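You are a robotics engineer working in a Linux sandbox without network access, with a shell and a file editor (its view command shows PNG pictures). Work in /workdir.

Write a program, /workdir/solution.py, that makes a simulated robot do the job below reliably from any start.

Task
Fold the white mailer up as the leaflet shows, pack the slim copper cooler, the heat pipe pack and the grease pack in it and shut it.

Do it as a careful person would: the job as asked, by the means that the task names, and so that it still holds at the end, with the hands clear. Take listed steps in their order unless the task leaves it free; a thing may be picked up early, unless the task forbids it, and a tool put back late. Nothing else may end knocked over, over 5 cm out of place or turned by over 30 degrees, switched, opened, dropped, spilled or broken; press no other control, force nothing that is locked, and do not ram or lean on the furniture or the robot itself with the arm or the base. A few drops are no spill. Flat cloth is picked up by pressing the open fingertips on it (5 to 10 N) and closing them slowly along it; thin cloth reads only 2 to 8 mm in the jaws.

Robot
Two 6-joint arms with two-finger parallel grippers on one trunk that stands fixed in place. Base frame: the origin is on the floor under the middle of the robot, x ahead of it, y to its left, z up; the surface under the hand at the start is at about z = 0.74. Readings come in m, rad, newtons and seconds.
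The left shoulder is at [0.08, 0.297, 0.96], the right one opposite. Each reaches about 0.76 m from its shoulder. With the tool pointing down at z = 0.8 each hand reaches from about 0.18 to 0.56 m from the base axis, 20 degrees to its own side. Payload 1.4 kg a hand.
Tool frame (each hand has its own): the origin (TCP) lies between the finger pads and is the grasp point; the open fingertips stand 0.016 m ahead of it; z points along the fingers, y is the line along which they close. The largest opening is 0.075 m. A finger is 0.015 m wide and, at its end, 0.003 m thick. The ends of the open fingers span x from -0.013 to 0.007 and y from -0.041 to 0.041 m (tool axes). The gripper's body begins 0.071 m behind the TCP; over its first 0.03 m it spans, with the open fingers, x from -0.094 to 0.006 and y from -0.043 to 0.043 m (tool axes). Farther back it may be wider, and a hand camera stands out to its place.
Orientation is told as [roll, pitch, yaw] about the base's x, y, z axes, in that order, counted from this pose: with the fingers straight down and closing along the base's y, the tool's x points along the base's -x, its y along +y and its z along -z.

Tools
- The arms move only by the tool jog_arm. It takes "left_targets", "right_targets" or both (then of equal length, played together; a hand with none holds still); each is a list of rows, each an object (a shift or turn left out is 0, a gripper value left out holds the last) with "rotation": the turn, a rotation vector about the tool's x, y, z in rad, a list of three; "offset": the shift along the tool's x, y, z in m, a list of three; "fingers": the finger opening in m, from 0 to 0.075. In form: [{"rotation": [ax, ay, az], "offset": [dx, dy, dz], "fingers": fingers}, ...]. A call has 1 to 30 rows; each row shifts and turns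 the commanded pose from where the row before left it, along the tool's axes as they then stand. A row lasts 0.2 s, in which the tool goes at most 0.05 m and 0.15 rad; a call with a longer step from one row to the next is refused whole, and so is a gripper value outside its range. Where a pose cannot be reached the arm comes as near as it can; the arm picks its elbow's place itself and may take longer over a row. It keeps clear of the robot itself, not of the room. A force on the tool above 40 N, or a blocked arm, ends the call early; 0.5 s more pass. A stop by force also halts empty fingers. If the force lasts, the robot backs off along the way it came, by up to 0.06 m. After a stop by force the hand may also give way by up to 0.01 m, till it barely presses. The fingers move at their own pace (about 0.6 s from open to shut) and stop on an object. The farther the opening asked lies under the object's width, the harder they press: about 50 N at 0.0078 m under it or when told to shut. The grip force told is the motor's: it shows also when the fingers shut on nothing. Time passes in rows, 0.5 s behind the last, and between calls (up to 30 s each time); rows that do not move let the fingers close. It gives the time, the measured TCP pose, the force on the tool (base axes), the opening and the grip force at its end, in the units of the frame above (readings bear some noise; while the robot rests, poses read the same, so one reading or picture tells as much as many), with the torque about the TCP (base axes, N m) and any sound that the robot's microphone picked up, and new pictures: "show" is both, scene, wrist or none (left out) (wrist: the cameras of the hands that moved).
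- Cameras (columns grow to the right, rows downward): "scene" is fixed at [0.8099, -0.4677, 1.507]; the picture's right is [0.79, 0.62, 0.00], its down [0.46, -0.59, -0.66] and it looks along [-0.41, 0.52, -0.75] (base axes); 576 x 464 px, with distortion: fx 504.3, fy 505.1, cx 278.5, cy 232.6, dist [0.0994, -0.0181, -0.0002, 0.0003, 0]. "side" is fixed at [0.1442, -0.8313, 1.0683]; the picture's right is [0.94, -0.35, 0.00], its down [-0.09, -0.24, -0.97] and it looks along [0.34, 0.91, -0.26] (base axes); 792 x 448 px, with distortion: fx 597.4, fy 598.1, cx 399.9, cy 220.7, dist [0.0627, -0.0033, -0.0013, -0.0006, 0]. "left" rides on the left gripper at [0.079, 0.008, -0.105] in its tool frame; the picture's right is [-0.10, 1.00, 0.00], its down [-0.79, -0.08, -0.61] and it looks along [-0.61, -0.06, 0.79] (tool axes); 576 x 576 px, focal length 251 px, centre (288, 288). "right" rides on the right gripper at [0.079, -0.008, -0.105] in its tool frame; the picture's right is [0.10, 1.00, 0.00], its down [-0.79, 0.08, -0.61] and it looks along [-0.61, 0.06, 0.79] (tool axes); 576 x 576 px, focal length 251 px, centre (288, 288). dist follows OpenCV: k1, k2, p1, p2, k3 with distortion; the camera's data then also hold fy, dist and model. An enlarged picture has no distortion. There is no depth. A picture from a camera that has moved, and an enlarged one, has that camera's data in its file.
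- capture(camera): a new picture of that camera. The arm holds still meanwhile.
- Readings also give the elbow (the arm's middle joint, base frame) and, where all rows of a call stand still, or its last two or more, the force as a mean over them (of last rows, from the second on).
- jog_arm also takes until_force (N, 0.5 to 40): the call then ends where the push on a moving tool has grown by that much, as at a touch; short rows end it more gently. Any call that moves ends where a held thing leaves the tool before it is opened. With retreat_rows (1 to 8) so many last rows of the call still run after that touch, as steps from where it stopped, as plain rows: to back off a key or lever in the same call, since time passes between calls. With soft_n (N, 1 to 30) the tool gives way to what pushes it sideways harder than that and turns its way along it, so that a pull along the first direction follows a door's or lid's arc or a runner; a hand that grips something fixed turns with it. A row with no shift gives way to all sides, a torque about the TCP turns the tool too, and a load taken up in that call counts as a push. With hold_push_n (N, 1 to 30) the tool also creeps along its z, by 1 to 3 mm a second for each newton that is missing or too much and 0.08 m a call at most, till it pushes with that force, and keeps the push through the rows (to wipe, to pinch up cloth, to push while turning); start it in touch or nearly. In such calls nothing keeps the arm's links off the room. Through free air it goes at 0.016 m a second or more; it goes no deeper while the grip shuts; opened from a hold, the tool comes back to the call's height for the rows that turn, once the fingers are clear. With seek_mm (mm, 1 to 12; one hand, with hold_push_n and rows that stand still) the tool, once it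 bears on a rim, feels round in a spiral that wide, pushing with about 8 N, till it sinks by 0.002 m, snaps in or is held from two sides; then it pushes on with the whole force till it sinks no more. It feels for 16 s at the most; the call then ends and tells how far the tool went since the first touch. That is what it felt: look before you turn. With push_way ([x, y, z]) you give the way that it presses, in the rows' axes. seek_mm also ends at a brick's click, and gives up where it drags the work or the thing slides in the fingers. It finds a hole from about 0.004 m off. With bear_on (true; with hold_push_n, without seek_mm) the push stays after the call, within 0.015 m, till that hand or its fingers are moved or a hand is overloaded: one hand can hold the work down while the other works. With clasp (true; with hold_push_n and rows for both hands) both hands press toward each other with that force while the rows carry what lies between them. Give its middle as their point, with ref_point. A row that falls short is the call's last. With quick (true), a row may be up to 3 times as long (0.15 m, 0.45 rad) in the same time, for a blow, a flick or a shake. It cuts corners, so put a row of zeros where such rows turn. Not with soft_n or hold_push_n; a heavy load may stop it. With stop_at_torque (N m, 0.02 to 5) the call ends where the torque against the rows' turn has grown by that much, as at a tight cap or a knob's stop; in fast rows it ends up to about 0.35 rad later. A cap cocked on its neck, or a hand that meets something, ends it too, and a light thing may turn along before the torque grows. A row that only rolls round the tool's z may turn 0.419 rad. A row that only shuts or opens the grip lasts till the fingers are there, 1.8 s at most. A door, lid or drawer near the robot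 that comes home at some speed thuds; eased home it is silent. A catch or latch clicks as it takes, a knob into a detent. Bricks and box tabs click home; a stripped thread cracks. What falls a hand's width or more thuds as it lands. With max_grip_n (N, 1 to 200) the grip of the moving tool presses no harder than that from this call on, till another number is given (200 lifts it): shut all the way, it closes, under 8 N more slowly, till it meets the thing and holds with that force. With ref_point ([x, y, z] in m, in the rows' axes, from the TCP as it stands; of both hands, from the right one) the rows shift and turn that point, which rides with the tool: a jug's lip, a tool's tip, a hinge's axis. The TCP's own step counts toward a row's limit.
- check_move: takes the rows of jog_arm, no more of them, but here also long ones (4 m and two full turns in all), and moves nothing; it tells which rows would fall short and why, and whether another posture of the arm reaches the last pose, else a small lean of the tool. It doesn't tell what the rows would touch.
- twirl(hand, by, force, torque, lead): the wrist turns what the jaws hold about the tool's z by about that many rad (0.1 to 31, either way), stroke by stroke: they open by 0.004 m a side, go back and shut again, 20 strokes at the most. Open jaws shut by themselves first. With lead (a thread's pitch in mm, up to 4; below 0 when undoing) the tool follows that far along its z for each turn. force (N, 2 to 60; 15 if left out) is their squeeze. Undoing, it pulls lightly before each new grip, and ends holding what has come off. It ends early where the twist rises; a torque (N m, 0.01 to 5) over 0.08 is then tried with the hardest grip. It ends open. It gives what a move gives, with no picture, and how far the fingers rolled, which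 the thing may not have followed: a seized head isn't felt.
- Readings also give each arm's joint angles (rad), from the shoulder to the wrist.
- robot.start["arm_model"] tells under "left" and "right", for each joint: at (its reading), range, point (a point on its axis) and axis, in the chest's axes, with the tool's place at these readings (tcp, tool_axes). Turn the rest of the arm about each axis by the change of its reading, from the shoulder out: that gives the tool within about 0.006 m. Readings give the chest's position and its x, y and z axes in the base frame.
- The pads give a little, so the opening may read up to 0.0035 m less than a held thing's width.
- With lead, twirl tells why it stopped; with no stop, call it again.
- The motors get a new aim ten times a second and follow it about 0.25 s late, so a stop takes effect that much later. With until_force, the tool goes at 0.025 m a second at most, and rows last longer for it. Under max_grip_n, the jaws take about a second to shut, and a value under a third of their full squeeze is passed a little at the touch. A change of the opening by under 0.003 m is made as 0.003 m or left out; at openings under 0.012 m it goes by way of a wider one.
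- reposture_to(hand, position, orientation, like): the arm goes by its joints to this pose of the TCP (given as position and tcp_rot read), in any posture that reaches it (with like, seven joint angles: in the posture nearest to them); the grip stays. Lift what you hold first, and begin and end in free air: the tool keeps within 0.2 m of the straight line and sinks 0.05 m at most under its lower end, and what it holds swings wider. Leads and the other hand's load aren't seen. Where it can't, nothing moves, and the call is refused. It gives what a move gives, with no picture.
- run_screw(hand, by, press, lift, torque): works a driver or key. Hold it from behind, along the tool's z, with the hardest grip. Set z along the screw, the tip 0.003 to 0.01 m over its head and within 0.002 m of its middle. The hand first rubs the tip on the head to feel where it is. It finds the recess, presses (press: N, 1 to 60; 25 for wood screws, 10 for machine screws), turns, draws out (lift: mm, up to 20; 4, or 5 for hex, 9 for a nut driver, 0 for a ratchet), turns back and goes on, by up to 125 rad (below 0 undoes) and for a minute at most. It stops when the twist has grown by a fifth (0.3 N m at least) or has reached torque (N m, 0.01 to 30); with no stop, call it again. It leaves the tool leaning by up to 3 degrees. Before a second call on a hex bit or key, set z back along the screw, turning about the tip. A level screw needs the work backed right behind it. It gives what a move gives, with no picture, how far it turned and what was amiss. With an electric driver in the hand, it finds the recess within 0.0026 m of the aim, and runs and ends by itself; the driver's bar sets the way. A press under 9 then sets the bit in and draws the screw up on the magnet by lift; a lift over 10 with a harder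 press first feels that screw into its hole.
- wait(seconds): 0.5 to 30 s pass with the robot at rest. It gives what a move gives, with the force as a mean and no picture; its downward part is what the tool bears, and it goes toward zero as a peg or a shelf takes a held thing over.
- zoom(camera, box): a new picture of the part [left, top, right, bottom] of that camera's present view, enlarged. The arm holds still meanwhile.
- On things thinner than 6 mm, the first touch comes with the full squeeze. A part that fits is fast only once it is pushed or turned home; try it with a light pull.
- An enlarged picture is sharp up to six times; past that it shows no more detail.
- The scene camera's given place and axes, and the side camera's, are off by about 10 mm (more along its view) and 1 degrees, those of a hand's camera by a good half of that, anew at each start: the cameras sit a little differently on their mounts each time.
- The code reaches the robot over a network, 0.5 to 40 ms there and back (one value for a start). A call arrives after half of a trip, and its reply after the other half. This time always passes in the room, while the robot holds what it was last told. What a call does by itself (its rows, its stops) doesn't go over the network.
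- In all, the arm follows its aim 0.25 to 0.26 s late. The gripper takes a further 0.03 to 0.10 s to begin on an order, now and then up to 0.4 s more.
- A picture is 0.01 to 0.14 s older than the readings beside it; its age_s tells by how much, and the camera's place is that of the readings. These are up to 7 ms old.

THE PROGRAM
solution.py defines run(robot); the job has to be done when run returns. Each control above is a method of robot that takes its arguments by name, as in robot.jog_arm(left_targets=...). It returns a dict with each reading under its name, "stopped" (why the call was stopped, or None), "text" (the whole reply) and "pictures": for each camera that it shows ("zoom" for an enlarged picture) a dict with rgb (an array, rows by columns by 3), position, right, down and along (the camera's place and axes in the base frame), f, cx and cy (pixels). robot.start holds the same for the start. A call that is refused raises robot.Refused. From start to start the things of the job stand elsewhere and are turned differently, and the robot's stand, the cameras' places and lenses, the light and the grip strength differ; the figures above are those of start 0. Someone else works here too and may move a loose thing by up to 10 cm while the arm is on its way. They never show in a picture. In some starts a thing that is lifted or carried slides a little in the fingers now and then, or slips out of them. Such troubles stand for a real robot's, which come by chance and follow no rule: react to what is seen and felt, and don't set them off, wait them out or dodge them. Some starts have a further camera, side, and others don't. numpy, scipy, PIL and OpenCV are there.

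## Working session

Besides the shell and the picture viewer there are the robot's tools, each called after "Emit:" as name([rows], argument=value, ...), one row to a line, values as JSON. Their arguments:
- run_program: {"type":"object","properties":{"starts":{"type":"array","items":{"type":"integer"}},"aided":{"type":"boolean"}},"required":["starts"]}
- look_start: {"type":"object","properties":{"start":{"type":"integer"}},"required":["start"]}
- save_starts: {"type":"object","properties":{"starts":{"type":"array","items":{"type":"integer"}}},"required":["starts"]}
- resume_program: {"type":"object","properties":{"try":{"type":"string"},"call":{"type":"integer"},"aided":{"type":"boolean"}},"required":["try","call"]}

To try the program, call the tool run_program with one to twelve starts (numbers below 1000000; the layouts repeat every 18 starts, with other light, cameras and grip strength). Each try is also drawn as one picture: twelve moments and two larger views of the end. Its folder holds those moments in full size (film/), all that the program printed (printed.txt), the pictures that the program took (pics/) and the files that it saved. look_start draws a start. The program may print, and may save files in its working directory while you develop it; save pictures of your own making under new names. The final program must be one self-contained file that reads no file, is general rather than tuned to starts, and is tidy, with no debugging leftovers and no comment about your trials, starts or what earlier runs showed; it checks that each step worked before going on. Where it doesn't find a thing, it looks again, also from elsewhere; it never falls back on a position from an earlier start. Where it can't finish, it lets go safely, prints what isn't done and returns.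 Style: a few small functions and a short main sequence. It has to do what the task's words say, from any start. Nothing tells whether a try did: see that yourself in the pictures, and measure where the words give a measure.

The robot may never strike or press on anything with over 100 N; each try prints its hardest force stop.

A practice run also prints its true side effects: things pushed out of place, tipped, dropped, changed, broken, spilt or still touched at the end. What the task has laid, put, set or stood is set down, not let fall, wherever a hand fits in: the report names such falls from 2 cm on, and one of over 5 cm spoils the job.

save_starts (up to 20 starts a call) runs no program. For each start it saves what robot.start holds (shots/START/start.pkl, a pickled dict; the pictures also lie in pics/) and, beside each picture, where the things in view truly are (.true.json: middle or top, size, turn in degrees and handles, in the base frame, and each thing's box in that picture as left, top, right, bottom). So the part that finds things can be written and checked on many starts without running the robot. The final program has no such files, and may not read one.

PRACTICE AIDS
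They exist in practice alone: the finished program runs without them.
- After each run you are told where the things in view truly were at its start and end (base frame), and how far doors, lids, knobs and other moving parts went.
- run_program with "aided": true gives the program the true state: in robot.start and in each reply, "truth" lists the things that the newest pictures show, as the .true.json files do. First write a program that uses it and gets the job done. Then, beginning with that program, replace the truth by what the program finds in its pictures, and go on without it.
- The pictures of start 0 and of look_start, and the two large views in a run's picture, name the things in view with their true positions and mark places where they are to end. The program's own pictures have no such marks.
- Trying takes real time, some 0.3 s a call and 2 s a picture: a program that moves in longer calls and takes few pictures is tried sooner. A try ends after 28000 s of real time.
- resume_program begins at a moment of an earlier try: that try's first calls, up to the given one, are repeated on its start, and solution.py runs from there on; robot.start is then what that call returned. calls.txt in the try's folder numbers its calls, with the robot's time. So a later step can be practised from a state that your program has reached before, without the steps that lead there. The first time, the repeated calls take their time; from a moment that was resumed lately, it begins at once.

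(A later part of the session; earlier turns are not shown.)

View /workdir/pics/m.png

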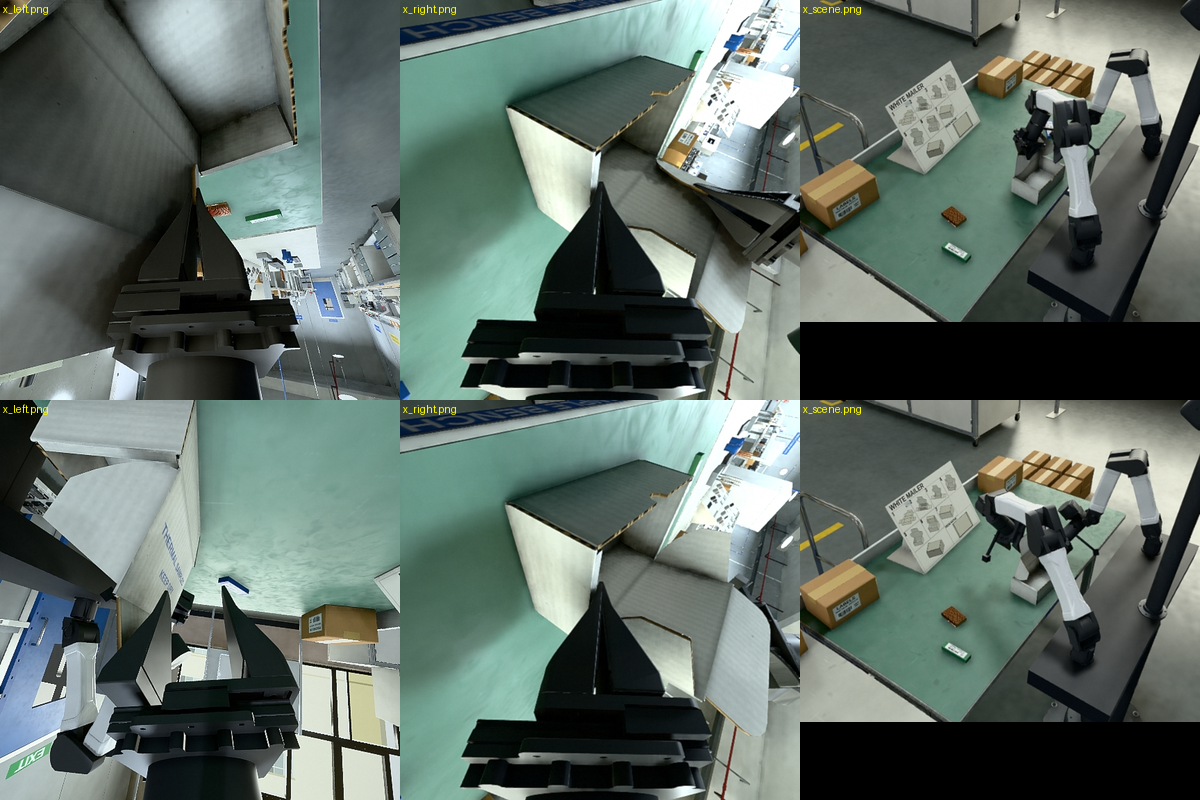

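```bash
cd /workdir/dev; wc -l final.py; sed -n 1,420p final.py
```

```text
1663 final.py
"""Folds the white mailer, packs the cooler, the heat pipe pack and the grease pack in it and shuts it.

Lengths are in mm, forces in N, folds and leans in degrees. The table frame has x to the robot's right, y ahead of it
and z above the table top. The mailer's frame lies under the middle of its base, with y toward the lid. A place is
(x, y, turn in rad). Hands, and the sides of the mailer, are numbered 1 (right) and -1 (left).
"""
from collections import namedtuple
from contextlib import suppress
from functools import partial
from itertools import pairwise, product

import cv2
import numpy as np
from scipy.spatial.transform import Rotation

X, Y, UP = np.eye(3)
HANDS = (1, -1)
FROM_BASE = np.array([-Y, X, UP])
TABLE_HEIGHT = 740


class Trouble(Exception):
    """A step did not work out."""


# ---------------------------------------------------------------------------------------------------------- geometry

def sin(degrees):
    return np.sin(np.radians(degrees))


def cos(degrees):
    return np.cos(np.radians(degrees))


def length(vectors):
    return np.linalg.norm(vectors, axis=-1)


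def unit(vector):
    return np.array(vector, float) / length(vector)


def wrapped(angle):
    return (angle + np.pi) % (2 * np.pi) - np.pi


def turn(vector):
    return cv2.Rodrigues(np.array(vector, float))[0]


def turn_of(matrix):
    return Rotation.from_matrix(matrix).as_rotvec()


def from_base(points):
    return np.array(points) @ FROM_BASE.T * 1e3 - TABLE_HEIGHT * UP


def posed(points, place):
    return points @ turn(place[2] * UP).T + [place[0], place[1], 0]


def gap(points, others):
    return length(points[:, None, :2] - others[:, :2]).min()


def legs(stops, stride):
    """For each leg from one stop to the next, evenly spaced values that end at that stop."""
    return [np.linspace(a, b, 2 + int(abs(np.subtract(b, a)).max() / stride))[1:] for a, b in pairwise(stops)]


def grid(centre, half, cell, z=0):
    spans = [middle + np.arange(-reach, reach + cell / 2, cell) for middle, reach in zip(centre, half)]
    return np.stack(np.meshgrid(*spans, [z], indexing='ij'), -1)[:, :, 0].astype(float)


# -------------------------------------------------------------------------------------------------------- the mailer

Panel = namedtuple('Panel', 'parent hinge out outline')


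def make_panels():
    """The panels of the flat blank, each with the panel it hangs on, a point of that crease and the way out of it."""
    def whole(half):
        return half + [(-x, y) for x, y in half[::-1] if x]

    front = [(90.5, -56.5), (90.5, -124), (10.5, -124), (9.1, -118.7), (5.3, -114.9), (0, -113.5)]
    flap = [(77.7, 234), (77.7, 274), (75, 284.5), (67.3, 292.3), (56.7, 295.3)]
    ear = [(90, 59.5), (139, 59.5), (142.7, 63), (142.7, 105.7), (117.5, 119.7), (90, 122)]
    inner = [(168.2, 53.5), (234.5, 50.5), (234.5, 40), (238, 38), (238, 21), (234.5, 19)]
    wing = [(82, 125.5), (91, 128), (101, 133), (111.5, 141), (124, 153), (141, 173), (141, 206.5), (82.7, 227)]
    panels = {'base': Panel(None, (0, 0), (0, 1), whole([(93.3, -56.5), (93.3, 56.5)])),
              'front': Panel('base', (0, -56.5), (0, -1), whole(front)),
              'back': Panel('base', (0, 56.5), (0, 1), whole([(90.5, 56.5), (90.5, 124.5)])),
              'lid': Panel('back', (0, 124.5), (0, 1), whole([(82.7, 124.5), (82.7, 234)])),
              'flap': Panel('lid', (0, 234), (0, 1), whole(flap))}
    for side in HANDS:
        for name, parent, outline in (
                ('front ear', 'front', [(x, -y) for x, y in ear]),
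                ('back ear', 'back', ear),
                ('outer', 'base', [(93.3, -57.8), (161.3, -57.8), (161.3, 57.8), (93.3, 57.8)]),
                ('top', ('outer', side), [(161.3, -53.7), (168.2, -53.5), (168.2, 53.5), (161.3, 53.7)]),
                ('inner', ('top', side), [(x, -y) for x, y in inner] + inner[::-1]),
                ('wing', 'lid', wing)):
            outline = [(side * x, y) for x, y in outline]
            panels[name, side] = Panel(parent, (outline[0][0], 0), (side, 0), outline)
    return panels


def make_panel_map():
    """The panel's number at each mm of the flat blank."""
    numbers = np.full((440, 490), -1, np.int32)
    for number, panel in enumerate(PANELS.values()):
        cv2.fillPoly(numbers, [np.round(panel.outline + MAP_ORIGIN).astype(np.int32)], number)
    return numbers


def make_edges():
    """Points along all edges of the flat blank: their panels, the points and the edges' directions."""
    rows = []
    for number, panel in enumerate(PANELS.values()):
        for a, b in zip(np.array(panel.outline), np.roll(panel.outline, -1, 0)):
            count = int(length(b - a) / 7)
            rows += [[number, *(a + (b - a) * (i + .5) / count), 0, *unit(b - a), 0] for i in range(count)]
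    rows = np.array(rows)
    return rows[:, 0].astype(int), rows[:, 1:4], rows[:, 4:]


CARD = 3
MAP_ORIGIN = np.array([245, 135])
PANELS = make_panels()
NAMES = list(PANELS)
PANEL_MAP = make_panel_map()
EDGE_PANEL, EDGE_POINT, EDGE_WAY = make_edges()


def panel_at(points):
    column, row = [np.clip(points[..., i] + MAP_ORIGIN[i] + .5, 0, PANEL_MAP.shape[1 - i] - 1) for i in (0, 1)]
    return PANEL_MAP[row.astype(int), column.astype(int)]


class Mailer:
    """Where the mailer is and how far each crease is folded; mailer[name] is a panel's fold."""

    def __init__(self):
        self.place = np.array([0, 400, 0.])
        self.folds = np.zeros(len(NAMES))
        self.doubts = np.array([.7 * (name != 'base') for name in NAMES])

    def __getitem__(self, name):
        return self.folds[NAMES.index(name)]

    def __setitem__(self, name, fold):
        self.folds[NAMES.index(name)], self.doubts[NAMES.index(name)] = fold, 6

    def lock(self, *names, fold=90):
        for name in names:
            self[name] = fold
            self.doubts[NAMES.index(name)] = .5

    def frames(self):
        """For each panel, the rotation and shift from the flat blank to the table frame."""
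        frames = {'base': (turn(self.place[2] * UP), np.r_[self.place[:2], 0])}
        for (name, panel), fold in list(zip(PANELS.items(), self.folds))[1:]:
            axes, origin = frames[panel.parent]
            hinge = np.r_[panel.hinge, CARD / 2]
            bend = turn(np.radians(fold) * np.array([panel.out[1], -panel.out[0], 0]))
            frames[name] = axes @ bend, origin + axes @ (hinge - bend @ hinge)
        return [np.array(part) for part in zip(*frames.values())]

    def folded(self, points, panels):
        axes, origins = self.frames()
        return np.einsum('nij,nj->ni', axes[panels], points) + origins[panels]

    def hit(self, eye, rays):
        """Which of the rays from the eye meet a panel."""
        met = np.zeros(rays.shape[:-1], bool)
        for number, (axes, origin) in enumerate(zip(*self.frames())):
            start, ways = (eye - origin) @ axes, rays @ axes
            reach = (CARD * (start[2] > CARD / 2) - start[2]) / (ways[..., 2:] + 1e-12)
            met |= (reach[..., 0] > 0) & (panel_at(start + reach * ways) == number)
        return met


# ---------------------------------------------------------------------------------------------------------- the arms

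JOINTS = [0, 1, 3, 4, 5, 6]
DEAD_BAND = np.radians([.35, 1.3, .9, 1.2, 1.1, 1.0])
STIFFNESS = np.array([80, 70, 70, 23, 16.5, 20]) * 1e3
LIMIT_MARGINS = np.radians([3, 3, 3, 7, 5, 4])[:, None] * [1, -1]
WRIST_SAG = 7.5e-5 * np.array([0, 0, 0, 1, 1, 0])
REACH_SLACK = 20
GRIPPER_MIDDLE = np.array([-44, 0, -90])
# The errors of an arm: its joints' zeros, its base's shift and tilt, its camera's shift and turn.
ERROR_SPREAD = np.r_[np.radians([1, 1, 1, 4, 2, 2]), 15, 15, 15, .01, .01, 8, 8, 8, .02, .02, .02]

# A pose puts the fingertip that is `finger` off the tool's middle at the point, pushing there with the force.
Pose = namedtuple('Pose', 'point axes grip finger force', defaults=(0, 0, np.zeros(3)))
Waypoint = namedtuple('Waypoint', 'joints bend grip')


def tool_axes(wrist, camera):
    """The tool's axes with the wrist and the hand's camera toward these directions."""
    z = -unit(wrist)
    x = unit(camera - z * (z @ camera))
    return np.stack([x, np.cross(z, x), z], 1)


def astride(out, camera, lean, tilt=0):
    """Tool axes with the jaws along `out`, the wrist tilted to the camera's side and then leaning outward."""
    return turn(np.radians(lean) * np.cross(UP, out)) @ tool_axes(UP * cos(tilt) + camera * sin(tilt), camera)


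def fingertip(finger):
    return np.array([1, finger, 16.])


def outer_finger(axes, out, grip):
    return np.sign(axes[:, 1] @ out) * grip / 2


def raised(pose, z):
    return pose._replace(point=np.r_[pose.point[:2], z], force=np.zeros(3))


def shifted(pose, by):
    return pose._replace(point=pose.point + by, force=np.zeros(3))


def drawn_back(pose, by):
    return shifted(pose, -by * pose.axes[:, 2])


def gripping(pose, grip):
    return pose._replace(grip=grip)


def pushing(pose, force):
    return pose._replace(force=force)


class Arm:
    """One arm: its kinematics, its last readings, where it should be (goal) and what its motors are told (aim)."""

    def __init__(self, name, start):
        model, chest, picture = start['arm_model'][name], np.array(start['chest position']), start['pictures'][name]
        self.name = name
        self.home = np.array(model['at'])[JOINTS]
        self.limits = np.array(model['range'])[JOINTS] + LIMIT_MARGINS
        self.pivots = from_base(np.array(model['point'])[JOINTS] + chest)
        self.spindles = np.array([FROM_BASE @ unit(axis) for axis in np.array(model['axis'])[JOINTS]])
        self.tool = from_base(model['tcp'] + chest), FROM_BASE @ turn(turn_of(np.array(model['tool_axes']).T))
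        self.error = np.zeros(len(ERROR_SPREAD))
        self.read(start)
        self.relax()
        self.aim, self.grip = self.joints, self.width
        tcp, axes = self.chain(self.joints)[:2]
        camera = FROM_BASE @ np.stack([picture['right'], picture['down'], picture['along']], 1)
        self.mount = axes.T @ (from_base(picture['position']) - tcp), turn(turn_of(axes.T @ camera))

    def read(self, reply):
        self.joints = np.array(reply[f'{self.name}_joint angles'])[JOINTS]
        self.width = reply[f'{self.name}_grip_width'] * 1e3
        self.moment = FROM_BASE @ reply[f'{self.name}_moment'] * 1e3

    def relax(self):
        self.goal, self.bend, self.lead, self.push = self.joints, np.zeros(6), np.zeros(6), np.zeros(3)

    def camera(self):
        return self.mount[0] + self.error[11:14], self.mount[1] @ turn(self.error[14:])

    def chain(self, joints):
        """The TCP, the tool's axes, and the joints' pivots and spindles, as the robot itself reckons them."""
        axes, origin, pivots, spindles = np.eye(3), np.zeros(3), [], []
        for pivot, spindle, angle in zip(self.pivots, self.spindles, joints - self.home):
            pivots.append(axes @ pivot + origin)
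            spindles.append(axes @ spindle)
            bend = turn(spindle * angle)
            axes, origin = axes @ bend, origin + axes @ (pivot - bend @ pivot)
        return axes @ self.tool[0] + origin, axes @ self.tool[1], np.array(pivots), np.array(spindles)

    def levers(self, joints, point):
        """How a point of the tool moves with each joint."""
        tcp, axes, pivots, spindles = self.chain(joints)
        return np.cross(spindles, tcp + axes @ point - pivots)

    def true(self, joints):
        """The TCP and the tool's axes as they truly stand at these joint readings."""
        sag = WRIST_SAG * (self.levers(joints, GRIPPER_MIDDLE) @ -UP)
        tcp, axes = self.chain(joints + self.error[:6] + sag)[:2]
        tilt = turn([*self.error[9:11], 0])
        return tilt @ (tcp - self.pivots[0]) + self.pivots[0] + self.error[6:9], tilt @ axes

    def solve(self, tcp, axes, joints):
        """The joints, near these, that bring the tool to the pose, and by how much they miss it."""
        for _ in range(40):
            at, facing = self.true(joints)
            miss = np.r_[tcp - at, 150 * turn_of(axes @ facing.T)]
            if miss @ miss < .002:
                break
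            slopes = np.vstack([self.levers(joints, np.zeros(3)).T, 150 * self.chain(joints)[3].T])
            slopes[:, joints == np.where(miss @ slopes > 0, self.limits[:, 1], self.limits[:, 0])] = 0
            step = slopes.T @ np.linalg.solve(slopes @ slopes.T + (20 + miss @ miss / 2) * np.eye(6), miss)
            joints = np.clip(joints + step * min(1, .4 / abs(step).max()), *self.limits.T)
        return joints, length(miss)

    def posture(self, tcp, axes):
        """As solve, for the elbow-up posture."""
        way, found = tcp - 200 * axes[:, 2] - self.pivots[0], []
        for roll in (0, 1.5, -1.5):
            found.append(self.solve(tcp, axes, np.array([np.arctan2(-way[0], way[1]), .24, 1.4, 1, 1.57, roll])))
            if found[-1][1] < .5:
                break
        return min(found, key=lambda result: result[1])

    def aims_for(self, path):
        """Aims and grips that lead the joints along the path, ahead by their dead band and their bend under load."""
        aims = []
        for joints, bend, grip in path:
            self.lead = np.clip(self.lead + (joints + bend - self.goal - self.bend) / .003, -1, 1)
            self.goal, self.bend = joints, bend
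            aims.append((joints + bend + DEAD_BAND * self.lead, grip))
        return aims

    def correction(self):
        """An aim that takes the joints, stuck by friction, the rest of the way to their goal."""
        error, ahead = self.goal - self.joints, self.aim - self.joints
        onward = np.where(error * ahead > 0, self.aim + error, self.goal + .85 * DEAD_BAND * np.sign(error))
        return [(np.where(abs(error) < .0015, self.joints + .7 * ahead, onward), self.grip)]

    def stride(self, start, end):
        """The shift and the turn, in the tool's axes, from one aim to another."""
        (tcp, axes), (to, facing) = self.chain(start)[:2], self.chain(end)[:2]
        return axes.T @ (to - tcp), turn_of(axes.T @ facing)

    def row_counts(self, aims):
        strides = [self.stride(start, end) for (start, _), (end, _) in zip([(self.aim, 0)] + aims, aims)]
        return [1 + int(max(length(shift) / 47, length(spin) / .142)) for shift, spin in strides]

    def divided(self, aims, counts):
        return [(start + (end - start) * (i + 1) / count, grip)
                for (start, _), (end, grip), count in zip([(self.aim, 0)] + aims, aims, counts) for i in range(count)]

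    def rows(self, aims):
        rows = []
        for (start, before), (end, grip) in zip([(self.aim, self.grip)] + aims, aims):
            shift, spin = self.stride(start, end)
            rows.append({'offset': (shift / 1e3).tolist(), 'rotation': spin.tolist()})
            if grip != before:
                rows[-1]['fingers'] = float(np.clip(grip, 0, 75)) / 1e3
        return rows


def reached(joints, miss):
    if miss > REACH_SLACK:
        raise Trouble('a pose is out of reach')
    return joints


class Hands:
    """Moves the two arms through poses. Poses are given in the frame at self.frame, and by hand: {hand: [poses]}."""

    def __init__(self, robot):
        self.robot = robot
        self.arms = {1: Arm('right', robot.start), -1: Arm('left', robot.start)}
        self.frame = np.zeros(3)
        self.clicks = 0

    def take(self, reply):
        for arm in self.arms.values():
            arm.read(reply)
        self.clicks += str(reply.get('heard')).count('click')
        return reply['stopped']

    def wait(self, seconds):
        self.take(self.robot.wait(seconds=seconds))

    def heading(self):
        return turn(self.frame[2] * UP)

    def here(self, hand, finger=0):
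        arm = self.arms[hand]
        tcp, axes = arm.true(arm.joints)
        point = (tcp + axes @ fingertip(finger) - [*self.frame[:2], 0]) @ self.heading()
        return Pose(point, self.heading().T @ axes, arm.grip, finger)

    def target(self, pose):
        axes = self.heading() @ pose.axes
        return posed(pose.point, self.frame) - axes @ fingertip(pose.finger), axes

    def send(self, aims, **options):
        """Plays lists of aims of equal length; tells whether they ran to their end."""
        counts = np.max([self.arms[hand].row_counts(steps) for hand, steps in aims.items()], 0)
        aims = {self.arms[hand]: self.arms[hand].divided(steps, counts) for hand, steps in aims.items()}
        for first in range(0, counts.sum(), 30):
            batch = {arm: steps[first:first + 30] for arm, steps in aims.items()}
            rows = {f'{arm.name}_targets': arm.rows(steps) for arm, steps in batch.items()}
            verdict = self.robot.check_move(**rows)['text']
            if 'every row' not in verdict:
                for arm in aims:
                    arm.relax()
                raise Trouble(verdict)
            stop = self.take(self.robot.jog_arm(**rows, **options))
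            for arm, steps in batch.items():
                arm.aim, arm.grip = steps[-1]
            if stop:
                self.after_stop(stop, aims)
                return False
        return True

    def after_stop(self, stop, moving):
        """A stop leaves both arms aimed where they stand, so the resting one has to take up its push again."""
        resting = {hand: [(arm.aim, arm.grip)] for hand, arm in self.arms.items() if arm not in moving}
        for arm in self.arms.values():
            arm.aim = arm.joints
        for arm in moving:
            arm.relax()
            arm.grip = -1
        if resting:
```

```bash
cd /workdir/dev; sed -n 420,840p final.py
```

```text
        if resting:
            self.send(resting)
        if 'left the tool' not in stop:
            raise Trouble(stop)

    def play(self, paths, settle, **options):
        count = max(map(len, paths.values())) + 1
        paths = {hand: path + path[-1:] * (count - len(path)) for hand, path in paths.items()}
        arms = {hand: self.arms[hand] for hand in paths}
        while not self.send({hand: arms[hand].aims_for(path) for hand, path in paths.items()}, **options):
            off = sum(length([step.joints - arms[hand].joints for step in path]) for hand, path in paths.items())
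            paths = {hand: path[min(off.argmin() + 1, len(path) - 1):] for hand, path in paths.items()}
        for _ in range(settle):
            if any(length(arm.true(arm.joints)[0] - arm.true(arm.goal)[0]) > .8 for arm in arms.values()):
                self.send({hand: arm.correction() for hand, arm in arms.items()})

    def line(self, arm, poses, step):
        joints, (tcp, axes), path = arm.goal, arm.true(arm.goal), []
        for pose in poses:
            (to, facing), tip = self.target(pose), fingertip(pose.finger)
            start, end, spin = tcp + axes @ tip, to + facing @ tip, turn_of(axes.T @ facing)
            push, arm.push = arm.push, self.heading() @ pose.force
            rows = max(1, length(end - start) / step, length(spin) / min(.12, step / 150),
                       length(arm.push - push) / min(6, step / 2.5))
            for share in np.linspace(0, 1, 1 + int(np.ceil(rows)))[1:]:
                now = axes @ turn(spin * share)
                joints = reached(*arm.solve(start + (end - start) * share - now @ tip, now, joints))
                bend = arm.levers(joints, tip) @ (push + (arm.push - push) * share) / STIFFNESS
                path.append(Waypoint(joints, bend, pose.grip))
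            tcp, axes = to, facing
        return path

    def move(self, poses, step=20, settle=0, **options):
        """Takes the fingertips along straight lines, by so many mm a row."""
        self.play({hand: self.line(self.arms[hand], stops, step) for hand, stops in poses.items()}, settle, **options)

    def arc(self, arm, poses):
        start, path, arm.push = arm.goal, [], np.zeros(3)
        for pose in poses:
            end = reached(*arm.posture(*self.target(pose)))
            shift, spin = arm.stride(start, end)
            rows = 1 + int(max(length(shift) / 38, length(spin) / .125, abs(end - start).max() / .13))
            path += [Waypoint(joints, np.zeros(6), pose.grip) for joints in np.linspace(start, end, rows + 1)[1:]]
            start = end
        return path

    def swing(self, poses, settle=0):
        """Takes the hands through free air by their joints."""
        self.play({hand: self.arc(self.arms[hand], stops) for hand, stops in poses.items()}, settle)

    def lacking(self, hand, pose, loose):
        """The further force that would bring the fingertip to its point, leaving out the loose direction."""
        arm, keep = self.arms[hand], np.eye(3) - np.outer(loose, loose)
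        levers = arm.levers(arm.joints, fingertip(pose.finger)) @ self.heading() @ keep
        give = levers.T @ (levers / STIFFNESS[:, None]) + 1.5 * np.eye(3)
        return np.linalg.solve(give, keep @ (pose.point - self.here(hand, pose.finger).point))

    def track(self, stages, step=10, gain=.9, loose=np.zeros(3), most_lag=np.inf):
        """Moves through stages of poses under load, making up for what the joints give; returns the added forces."""
        extra = {hand: np.zeros(3) for hand in HANDS}
        for stage in stages:
            self.move({hand: [pose._replace(force=pose.force + extra[hand]) for pose in poses]
                       for hand, poses in stage.items()}, step)
            for hand, poses in stage.items():
                if length(self.here(hand, poses[-1].finger).point - poses[-1].point) > most_lag:
                    raise Trouble('the hand is held up')
                lack = self.lacking(hand, poses[-1], UP if poses[-1].force[2] <= -8 else loose)
                extra[hand] = np.clip(extra[hand] + gain * lack, -8, 8)
        return extra


# ------------------------------------------------------------------------------------------------------------ seeing

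CELL = 4
GRID = grid((0, 448), (660, 448), CELL)
SLIP_SPREAD = np.r_[[.7] * 3, [.003] * 3]
OPEN_TIPS = np.array([[5.5, -39, 15.5], [5.5, 39, 15.5]])


def sample(image, pixels):
    values = cv2.remap(image, pixels.astype('f4').reshape(len(pixels), -1, 2), None, cv2.INTER_LINEAR)
    return values.reshape(pixels.shape[:-1] + image.shape[2:])


def cells(points):
    index = np.round((points[..., :2] - GRID[0, 0, :2]) / CELL).astype(int)
    return np.clip(index, 0, np.array(GRID.shape[:2]) - 1)


class View:
    """A picture of a hand's camera. `card` runs from -1 on the green mat to 1 on card; `clear` is 0 on the gripper."""

    def __init__(self, arm, picture):
        self.arm, self.joints, self.slip = arm, arm.joints, np.zeros(6)
        self.focal, self.centre = picture['f'], np.array([picture['cx'], picture['cy']]) - .5
        self.rgb = cv2.GaussianBlur(picture['rgb'].astype('f4'), (0, 0), .6)
        self.pale, bright = self.rgb.min(2), self.rgb.max(2)
        logs = np.log(cv2.GaussianBlur(self.rgb, (0, 0), .8) + 4)
        hue = logs[..., [0, 2]] - logs[..., 1:2]
        green, lit = -hue.mean(2), bright > 55
        on_mat = lit & (green > .07)
        mat = np.median(hue[on_mat], 0) if on_mat.mean() > .02 else np.array([-.25, -.1])
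        level = -mat.mean()
        self.hue = (hue - mat).astype('f4')
        self.card = (np.clip((.012 + .42 * level - green) / (.2 * level), -1, 1) * lit).astype('f4')
        self.clear = cv2.erode((cv2.blur(bright, (5, 5)) > 75).astype('f4'), np.ones((5, 5)))
        left, right = self.pixels(OPEN_TIPS * [1, arm.width / 75, 1], arm.camera())[:, 0].astype(int)
        self.clear[:235], self.clear[:370, left + 12:right - 12], self.clear[400:] = 1, 1, 0

    def pose(self):
        (tcp, axes), (eye, facing) = self.arm.true(self.joints), self.arm.camera()
        return tcp + axes @ eye + self.slip[:3], axes @ facing @ turn(self.slip[3:])

    def pixels(self, points, pose=None):
        eye, facing = pose or self.pose()
        ways = (points - eye) @ facing
        return self.centre + self.focal * ways[..., :2] / np.maximum(ways[..., 2:], 1e-3)

    def rays(self, pixels):
        eye, facing = self.pose()
        return eye, np.concatenate([(pixels - self.centre) / self.focal, np.ones_like(pixels[..., :1])], -1) @ facing.T

    def silhouette(self, mailer, reach):
        """The model's edge points that lie against the background: points, panels, pixels and outward normals."""
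        axes, origins = mailer.frames()
        faces_up = np.einsum('ni,ni->n', self.pose()[0] - origins, axes[:, :, 2]) > CARD / 2
        points = EDGE_POINT + CARD * UP * faces_up[EDGE_PANEL, None]
        pixels = self.pixels(mailer.folded(points, EDGE_PANEL))
        normals = (self.pixels(mailer.folded(points + EDGE_WAY, EDGE_PANEL)) - pixels)[:, ::-1] * [1, -1]
        normals /= length(normals)[:, None] + 1e-9
        probes = np.array([-reach / 2 - 5, -3, 3, reach / 2 + 5])
        well_behind, behind, ahead, well_ahead = mailer.hit(
            *self.rays(pixels[:, None] + probes[:, None] * normals[:, None])).T
        normals[ahead] *= -1
        free = (behind & ~ahead & ~well_ahead) | (ahead & ~behind & ~well_behind)
        free &= (abs(pixels - self.centre) < self.centre - 5).all(1)
        return points[free], EDGE_PANEL[free], pixels[free], normals[free]

    def outline(self, mailer, reach):
        """Pairs the silhouette with card-to-mat edges within reach; gives the function for their misses in pixels."""
        points, panels, pixels, normals = self.silhouette(mailer, reach)
        if not len(points):
            return lambda: np.zeros(0)
        steps, each = np.arange(-reach - 3, reach + 3.1, .5), np.arange(len(points))
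        lines = pixels[:, None] + steps[:, None] * normals[:, None]
        pale, card = sample(self.pale, lines), sample(self.card, lines)
        drop = pale[:, 4:-8] - pale[:, 8:-4]
        score = drop * (card[:, :-12] > 0) * (card[:, 12:] < 0)
        best = np.clip(score.argmax(1), 1, drop.shape[1] - 2)
        before, peak, after = [drop[each, best + i] for i in (-1, 0, 1)]
        fine = np.clip(.5 * (before - after) / np.minimum(before - 2 * peak + after, -1e-6), -1, 1)
        seen = pixels + (steps[best + 6] + fine / 2)[:, None] * normals
        points, panels, seen, normals = [part[score[each, best] > 12] for part in (points, panels, seen, normals)]
        return lambda: ((self.pixels(mailer.folded(points, panels)) - seen) * normals).sum(1)


def fingertip_misses(views):
    """Finds the open fingertips, which stay put from picture to picture; gives the function for their misses."""
    view, found = views[0], []
    still = np.percentile([each.rgb.max(2) for each in views], 90, axis=0).astype('f4')
    for left, top in view.pixels(OPEN_TIPS, view.arm.mount).astype(int) - 40:
        patch = cv2.resize(still[top:top + 90, left:left + 80], None, fx=8, fy=8, interpolation=cv2.INTER_CUBIC)
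        background = cv2.morphologyEx(patch, cv2.MORPH_CLOSE, np.ones((1, 329)))
        dark = patch < (background + np.percentile(patch, 2)) / 2
        _, blobs, stats, _ = cv2.connectedComponentsWithStats(dark.astype('u1'))
        rows, columns = np.nonzero(blobs == 1 + stats[1:, cv2.CC_STAT_AREA].argmax())
        found.append([left - .5 + (columns[rows < rows.min() + 12].mean() + .5) / 8, top - .5 + rows.min() / 8])
    return lambda: (view.pixels(OPEN_TIPS, view.arm.camera()) - found).ravel()


def descend(terms, unknowns):
    """One robust Gauss-Newton step, changing the unknown arrays in place.

    terms: (function for the misses, their scale, their outlier limit, arrays they depend on);
    unknowns: (array, its expected values, their spread).
    """
    knobs = [(array, i, mean[i], spread[i]) for array, mean, spread in unknowns for i in np.flatnonzero(spread)]
    curvature = np.eye(len(knobs))
    gradient = np.array([(array[i] - mean) / spread for array, i, mean, spread in knobs])
    for misses, scale, limit, arrays in terms:
        now = misses()
        slopes = np.zeros((len(now), len(knobs)))
        for column, (array, i, _, spread) in enumerate(knobs):
            if any(array is other for other in arrays):
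                array[i] += spread * 1e-4
                slopes[:, column] = (misses() - now) * 1e4
                array[i] -= spread * 1e-4
        weighted = slopes.T / (scale * (1 + (now / limit) ** 2)) ** 2
        curvature += weighted @ slopes
        gradient += weighted @ now
    for (array, i, _, spread), step in zip(knobs, np.linalg.solve(curvature, gradient)):
        array[i] -= step * spread


def fit(mailer, views, reaches, folds=False, tips=()):
    """Fits the mailer's place to the views, if asked its folds too, and the errors of the arms in (arm, tip misses).

    Gives, for each view, the number of outline points that were found right where the model has them.
    """
    unknowns = [(mailer.place, mailer.place.copy(), [30, 30, .2]),
                (mailer.folds, mailer.folds.copy(), mailer.doubts * folds)]
    unknowns += [(arm.error, 0 * ERROR_SPREAD, ERROR_SPREAD) for arm, _ in tips]
    unknowns += [(view.slip, 0 * SLIP_SPREAD, SLIP_SPREAD) for view in views]
    for reach in reaches:
        terms = [(view.outline(mailer, reach), max(1, reach / 3), max(1.5, reach / 2),
                  [mailer.place, mailer.folds, view.arm.error, view.slip]) for view in views]
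        for _ in range(2):
            descend(terms + [(misses, .2, 30, [arm.error]) for arm, misses in tips], unknowns)
    return np.array([(abs(term[0]()) < 1.5).sum() for term in terms])


def evidence(view, table, pixels, floor):
    """How card-like the pixels are; off the bare mat, where other pale things stand, only green counts."""
    card = sample(view.card * view.clear, pixels)
    return np.where(table.is_bare(floor), card, np.minimum(card, 0)) if table else card


def search(mailer, views, table, turns):
    """The place on the whole table where the mailer's present shape, turned by one of the angles, fits best."""
    around, pairs, results = grid(mailer.place[:2], (312, 312), CELL), [], []
    for view in views:
        eye = view.pose()[0]
        inside = mailer.hit(eye, around - eye).astype('f4')
        ring = cv2.dilate(inside, np.ones((15, 15))) - inside
        pairs.append((evidence(view, table, view.pixels(GRID), GRID), inside / inside.sum() - ring / ring.sum()))
    for angle in turns:
        spin = cv2.getRotationMatrix2D((len(around) // 2,) * 2, angle, 1)
        score = sum(cv2.filter2D(seen, -1, cv2.warpAffine(shape, spin, shape.shape), borderType=cv2.BORDER_CONSTANT)
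                    for seen, shape in pairs)
        x, y, _ = GRID[np.unravel_index(score.argmax(), score.shape)]
        results.append((score.max(), x, y, wrapped(mailer.place[2] + np.radians(angle))))
    return max(results)[1:]


def locate(mailer, views, table, turns):
    """Fits the mailer's place from several guesses and keeps the one that the views bear out best."""
    guesses = [mailer.place + [x, y, 0] for x, y in ((0, 0), (0, -14), (0, 14))]
    results = []
    for guess in guesses + [search(mailer, views, table, turns)]:
        mailer.place[:] = guess
        results.append((fit(mailer, views, (20, 10, 5)).sum(), *mailer.place))
    mailer.place[:] = max(results)[1:]


def scan(mailer, views, table, ranges):
    """Changes the named folds to those in their ranges whose silhouette fits clearly better; tells whether it did."""
    pixels, rays = grid((287, 200), (285, 198), 5)[..., :2], []
    for view in views:
        eye, ways = view.rays(pixels)
        floor = eye + ways * eye[2] / np.maximum(-ways[..., 2:], 1e-3)
        rays.append((eye, ways, evidence(view, table, pixels, floor)))

    def score(folds):
        for name, fold in zip(ranges, folds):
            mailer[name] = fold
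        return sum(card[mailer.hit(eye, ways)].sum() for eye, ways, card in rays)

    expected = tuple(mailer[name] for name in ranges)
    best = max([expected, *product(*ranges.values())], key=lambda folds: score(folds) + 25 * (folds is expected))
    score(best)
    return best is not expected


def from_above(views, feature, points, depth=0):
    """A feature of the pictures, laid on level points and averaged over the views; near and steep ones count most."""
    total = weights = 0
    for view in views:
        image, pixels, way = feature(view), view.pixels(points), view.pose()[0] - points
        weight = sample(view.clear, pixels) * (300 * way[..., 2] / length(way) ** 2) ** 3
        total += weight * np.minimum(sample(image, pixels), sample(image, view.pixels(points - depth * UP)))
        weights += weight
    return (total / (weights + 1e-7)).astype('f4')


# An item's tint rises from 0 to 1 with its red and blue, as reckoned against those of the mat.
Item = namedtuple('Item', 'name size label tint')
ITEMS = [Item('slim copper cooler', (80, 50), None, lambda red, blue: (red - blue - .35) / .35),
         Item('heat pipe pack', (120, 36), (96, 29), lambda red, blue: (blue - .22) / .2),
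         Item('grease pack', (100, 28), (76, 22), lambda red, blue: (-red - blue - .15) / .2)]
ITEM_HEIGHT = 16


def oblong(size, angle, cell):
    points = abs(grid((0, 0), (70, 70), cell) @ turn(np.radians(angle) * UP))[..., :2]
    return np.clip((np.divide(size, 2) - points) / cell + .5, 0, 1).prod(2).astype('f4')


def tinted(item, view):
    return np.clip(item.tint(view.hue[..., 0], view.hue[..., 1]), 0, 1)


def item_maps(item, views, points):
    """How much each point looks like the item's inside and like its border, and the sizes that these two end at."""
    tint = partial(tinted, item)
    if item.label:
        label = from_above(views, lambda view: np.maximum(view.card, 0) * (1 - tint(view)), points)
        return label, .7 * from_above(views, tint, points) + .3 * (1 - label), (item.label, item.size)
    fins = from_above(views, lambda view: np.maximum(tint(view), view.card / 2), points - 2 * UP, ITEM_HEIGHT - 3)
    return fins, 1 - fins, (item.size, np.add(item.size, 16))


def find_item(item, views, centre=(0, 470), half=(600, 250), top=ITEM_HEIGHT):
    """The score and the place of the oblong whose inside and border best have the item's colours."""
    angles = np.arange(0, 180, 10)
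    for cell in (3.5, 1):
        points, results = grid(centre, np.add(half, 70), cell, top), []
        inside, border, sizes = item_maps(item, views, points)
        for angle in angles:
            core, whole = [oblong(size, angle, cell) for size in sizes]
            score = (cv2.matchTemplate(inside, core / core.sum(), cv2.TM_CCORR)
                     * cv2.matchTemplate(border, (whole - core) / (whole - core).sum(), cv2.TM_CCORR))
            row, column = np.add(np.unravel_index(score.argmax(), score.shape), len(core) // 2)
            results.append((score.max(), angle, *points[row, column, :2]))
        score, angle, *centre = max(results)
        half, angles = (7, 7), angle + np.arange(-9, 10, 1.5)
    return score, np.array([*centre, np.radians(angle)])


def item_outline(item, place):
    return posed(np.array(list(product(np.linspace(-.5, .5, 13), (-.5, 0, .5), [0]))) * [*item.size, 0], place)


class Table:
    """The table's near edge, and the room between its other edges and the things that stand on it."""

    def __init__(self, views, mailer, items):
        card, eye = from_above(views, lambda view: view.card, GRID), 1e5 * UP
        loose = cv2.dilate(mailer.hit(eye, GRID - eye).astype('u1'), np.ones((5, 5)))
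        for item, place in items.items():
            cv2.polylines(loose, [cells(item_outline(item, place))[:, ::-1].astype(np.int32)], True, 1, 16)
        strip = (loose == 0) & (abs(GRID[..., 0]) < 330)
        self.edge = GRID[0, np.argmax(((card < -.6) & strip).sum(0) > .65 * strip.sum(0)), 1] - CELL
        blocked = ((card > 0) & (loose == 0) & (GRID[..., 1] > self.edge + 70)).astype('u1')
        blocked = cv2.morphologyEx(blocked, cv2.MORPH_OPEN, np.ones((9, 9)))
        self.free = cv2.distanceTransform(1 - blocked, cv2.DIST_L2, 5) * CELL

    def room(self, points):
        return self.free[tuple(np.moveaxis(cells(points), -1, 0))]

    def is_bare(self, points):
        near = (abs(points[..., :2] - [0, 400]) < [520, 400]).all(-1)
        return near & (self.room(points) > 8) & (points[..., 1] > self.edge + 8)

    def working_place(self):
        """A place within easy reach: the base on the table, the flap off the leaflet, no edge on the table's edge."""
        def cost(y):
            room = self.room(EDGE_POINT + y * Y).min()
            return abs(y - 364) + 9 * np.maximum([self.edge + 76 - y, 8 - room, 14 - abs(y - 126 - self.edge)], 0).sum()

        return np.array([0., min(range(342, 402, 2), key=cost), 0])


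# ----------------------------------------------------------------------------------------------------- looking about

# Looks of the right hand, mirrored for the left: the fingertip's x, y and z, then lean, tilt and roll.
WIDE_LOOKS = [(130, 290, 240, 0, 2, 0), (150, 400, 245, 0, 25, 0), (380, 420, 230, 10, 25, 0),
              (380, 290, 240, 10, 5, 0)]
NEAR_LOOKS = [(240, 350, 100, 0, 0, 0), (220, 400, 130, -15, 15, 0), (100, 450, 110, 5, 40, 0),
              (150, 400, 90, 40, 10, 0), (120, 300, 100, 50, -10, 0), (150, 290, 110, 15, 12, 80),
              (130, 390, 150, 25, 25, 90), (120, 400, 180, 25, 10, -40)]
BLANK_LOOKS = [(125, 320, 200, 0, 5, 0), (200, 350, 150, 25, 10, 85)]
BOX_LOOKS = [(110, 420, 275, 18, 15, 85), (230, 350, 170, 30, 10, 85), (135, 320, 230, 0, 15, 0)]
ALL_ROUND = range(0, 360, 6)
# Balls that enclose the gripper and its camera (tool axes), and the near top corner of the robot's cross beam (y, z).
HULL = np.array([[85, 0, -108], [-75, 35, -80], [-75, -35, -80], [-44, 0, -150], [-44, 0, -220], [-15, 30, -30],
                 [-15, -30, -30]])
HULL_RADII = np.array([30, 25, 25, 35, 45, 22, 22])
BEAM = np.array([172, 110])


def look_pose(hand, x, y, z, lean, tilt, roll):
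    return Pose(np.array([hand * x, y, z]), astride(hand * X, -Y, lean, tilt) @ turn(-hand * np.radians(roll) * UP), 75)


class Job(Hands):
    """The hands, with what is known of the table, the mailer and the items."""

    def __init__(self, robot):
        super().__init__(robot)
        self.mailer, self.items = Mailer(), {}
        self.table = self.work_place = self.load = None

    def in_table_frame(self):
        self.frame = np.zeros(3)

    def in_mailer_frame(self):
        self.frame = self.mailer.place

    def look(self, hands):
        self.wait(.5)
        arms = [self.arms[hand] for hand in hands]
        return [View(arm, self.robot.capture(camera=arm.name)['pictures'][arm.name]) for arm in arms]

    def rise(self, hands=HANDS):
        low = {hand: [raised(self.here(hand), 105)] for hand in hands if self.here(hand).point[2] < 90}
        if low:
            self.move(low, 30)

    def tour(self, looks, hands=HANDS):
        frame, views = self.frame, []
        self.in_table_frame()
        self.rise(hands)
        for look in looks:
            self.swing({hand: [look_pose(hand, *look)] for hand in hands})
            views += self.look(hands)
        self.frame = frame
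        return views

    def withdraw(self):
        """Lets go of the mailer and takes both hands out of it, up and to the sides."""
        self.in_table_frame()
        poses = {hand: gripping(self.here(hand), min(75, arm.width + 20) * (arm.width > 1))
                 for hand, arm in self.arms.items()}
        self.move({hand: [pose] * 3 for hand, pose in poses.items()}, max_grip_n=200)
        for hand, pose in poses.items():
            if pose.point[2] < 200:
                back = drawn_back(shifted(pose, 8 * UP), 70)
                way = [hand * 300, 330, 190] - back.point
                self.move({hand: [back, shifted(back, way * min(1, 140 / length(way)))]}, 15)
            self.swing({hand: [look_pose(hand, *WIDE_LOOKS[3])]})
```

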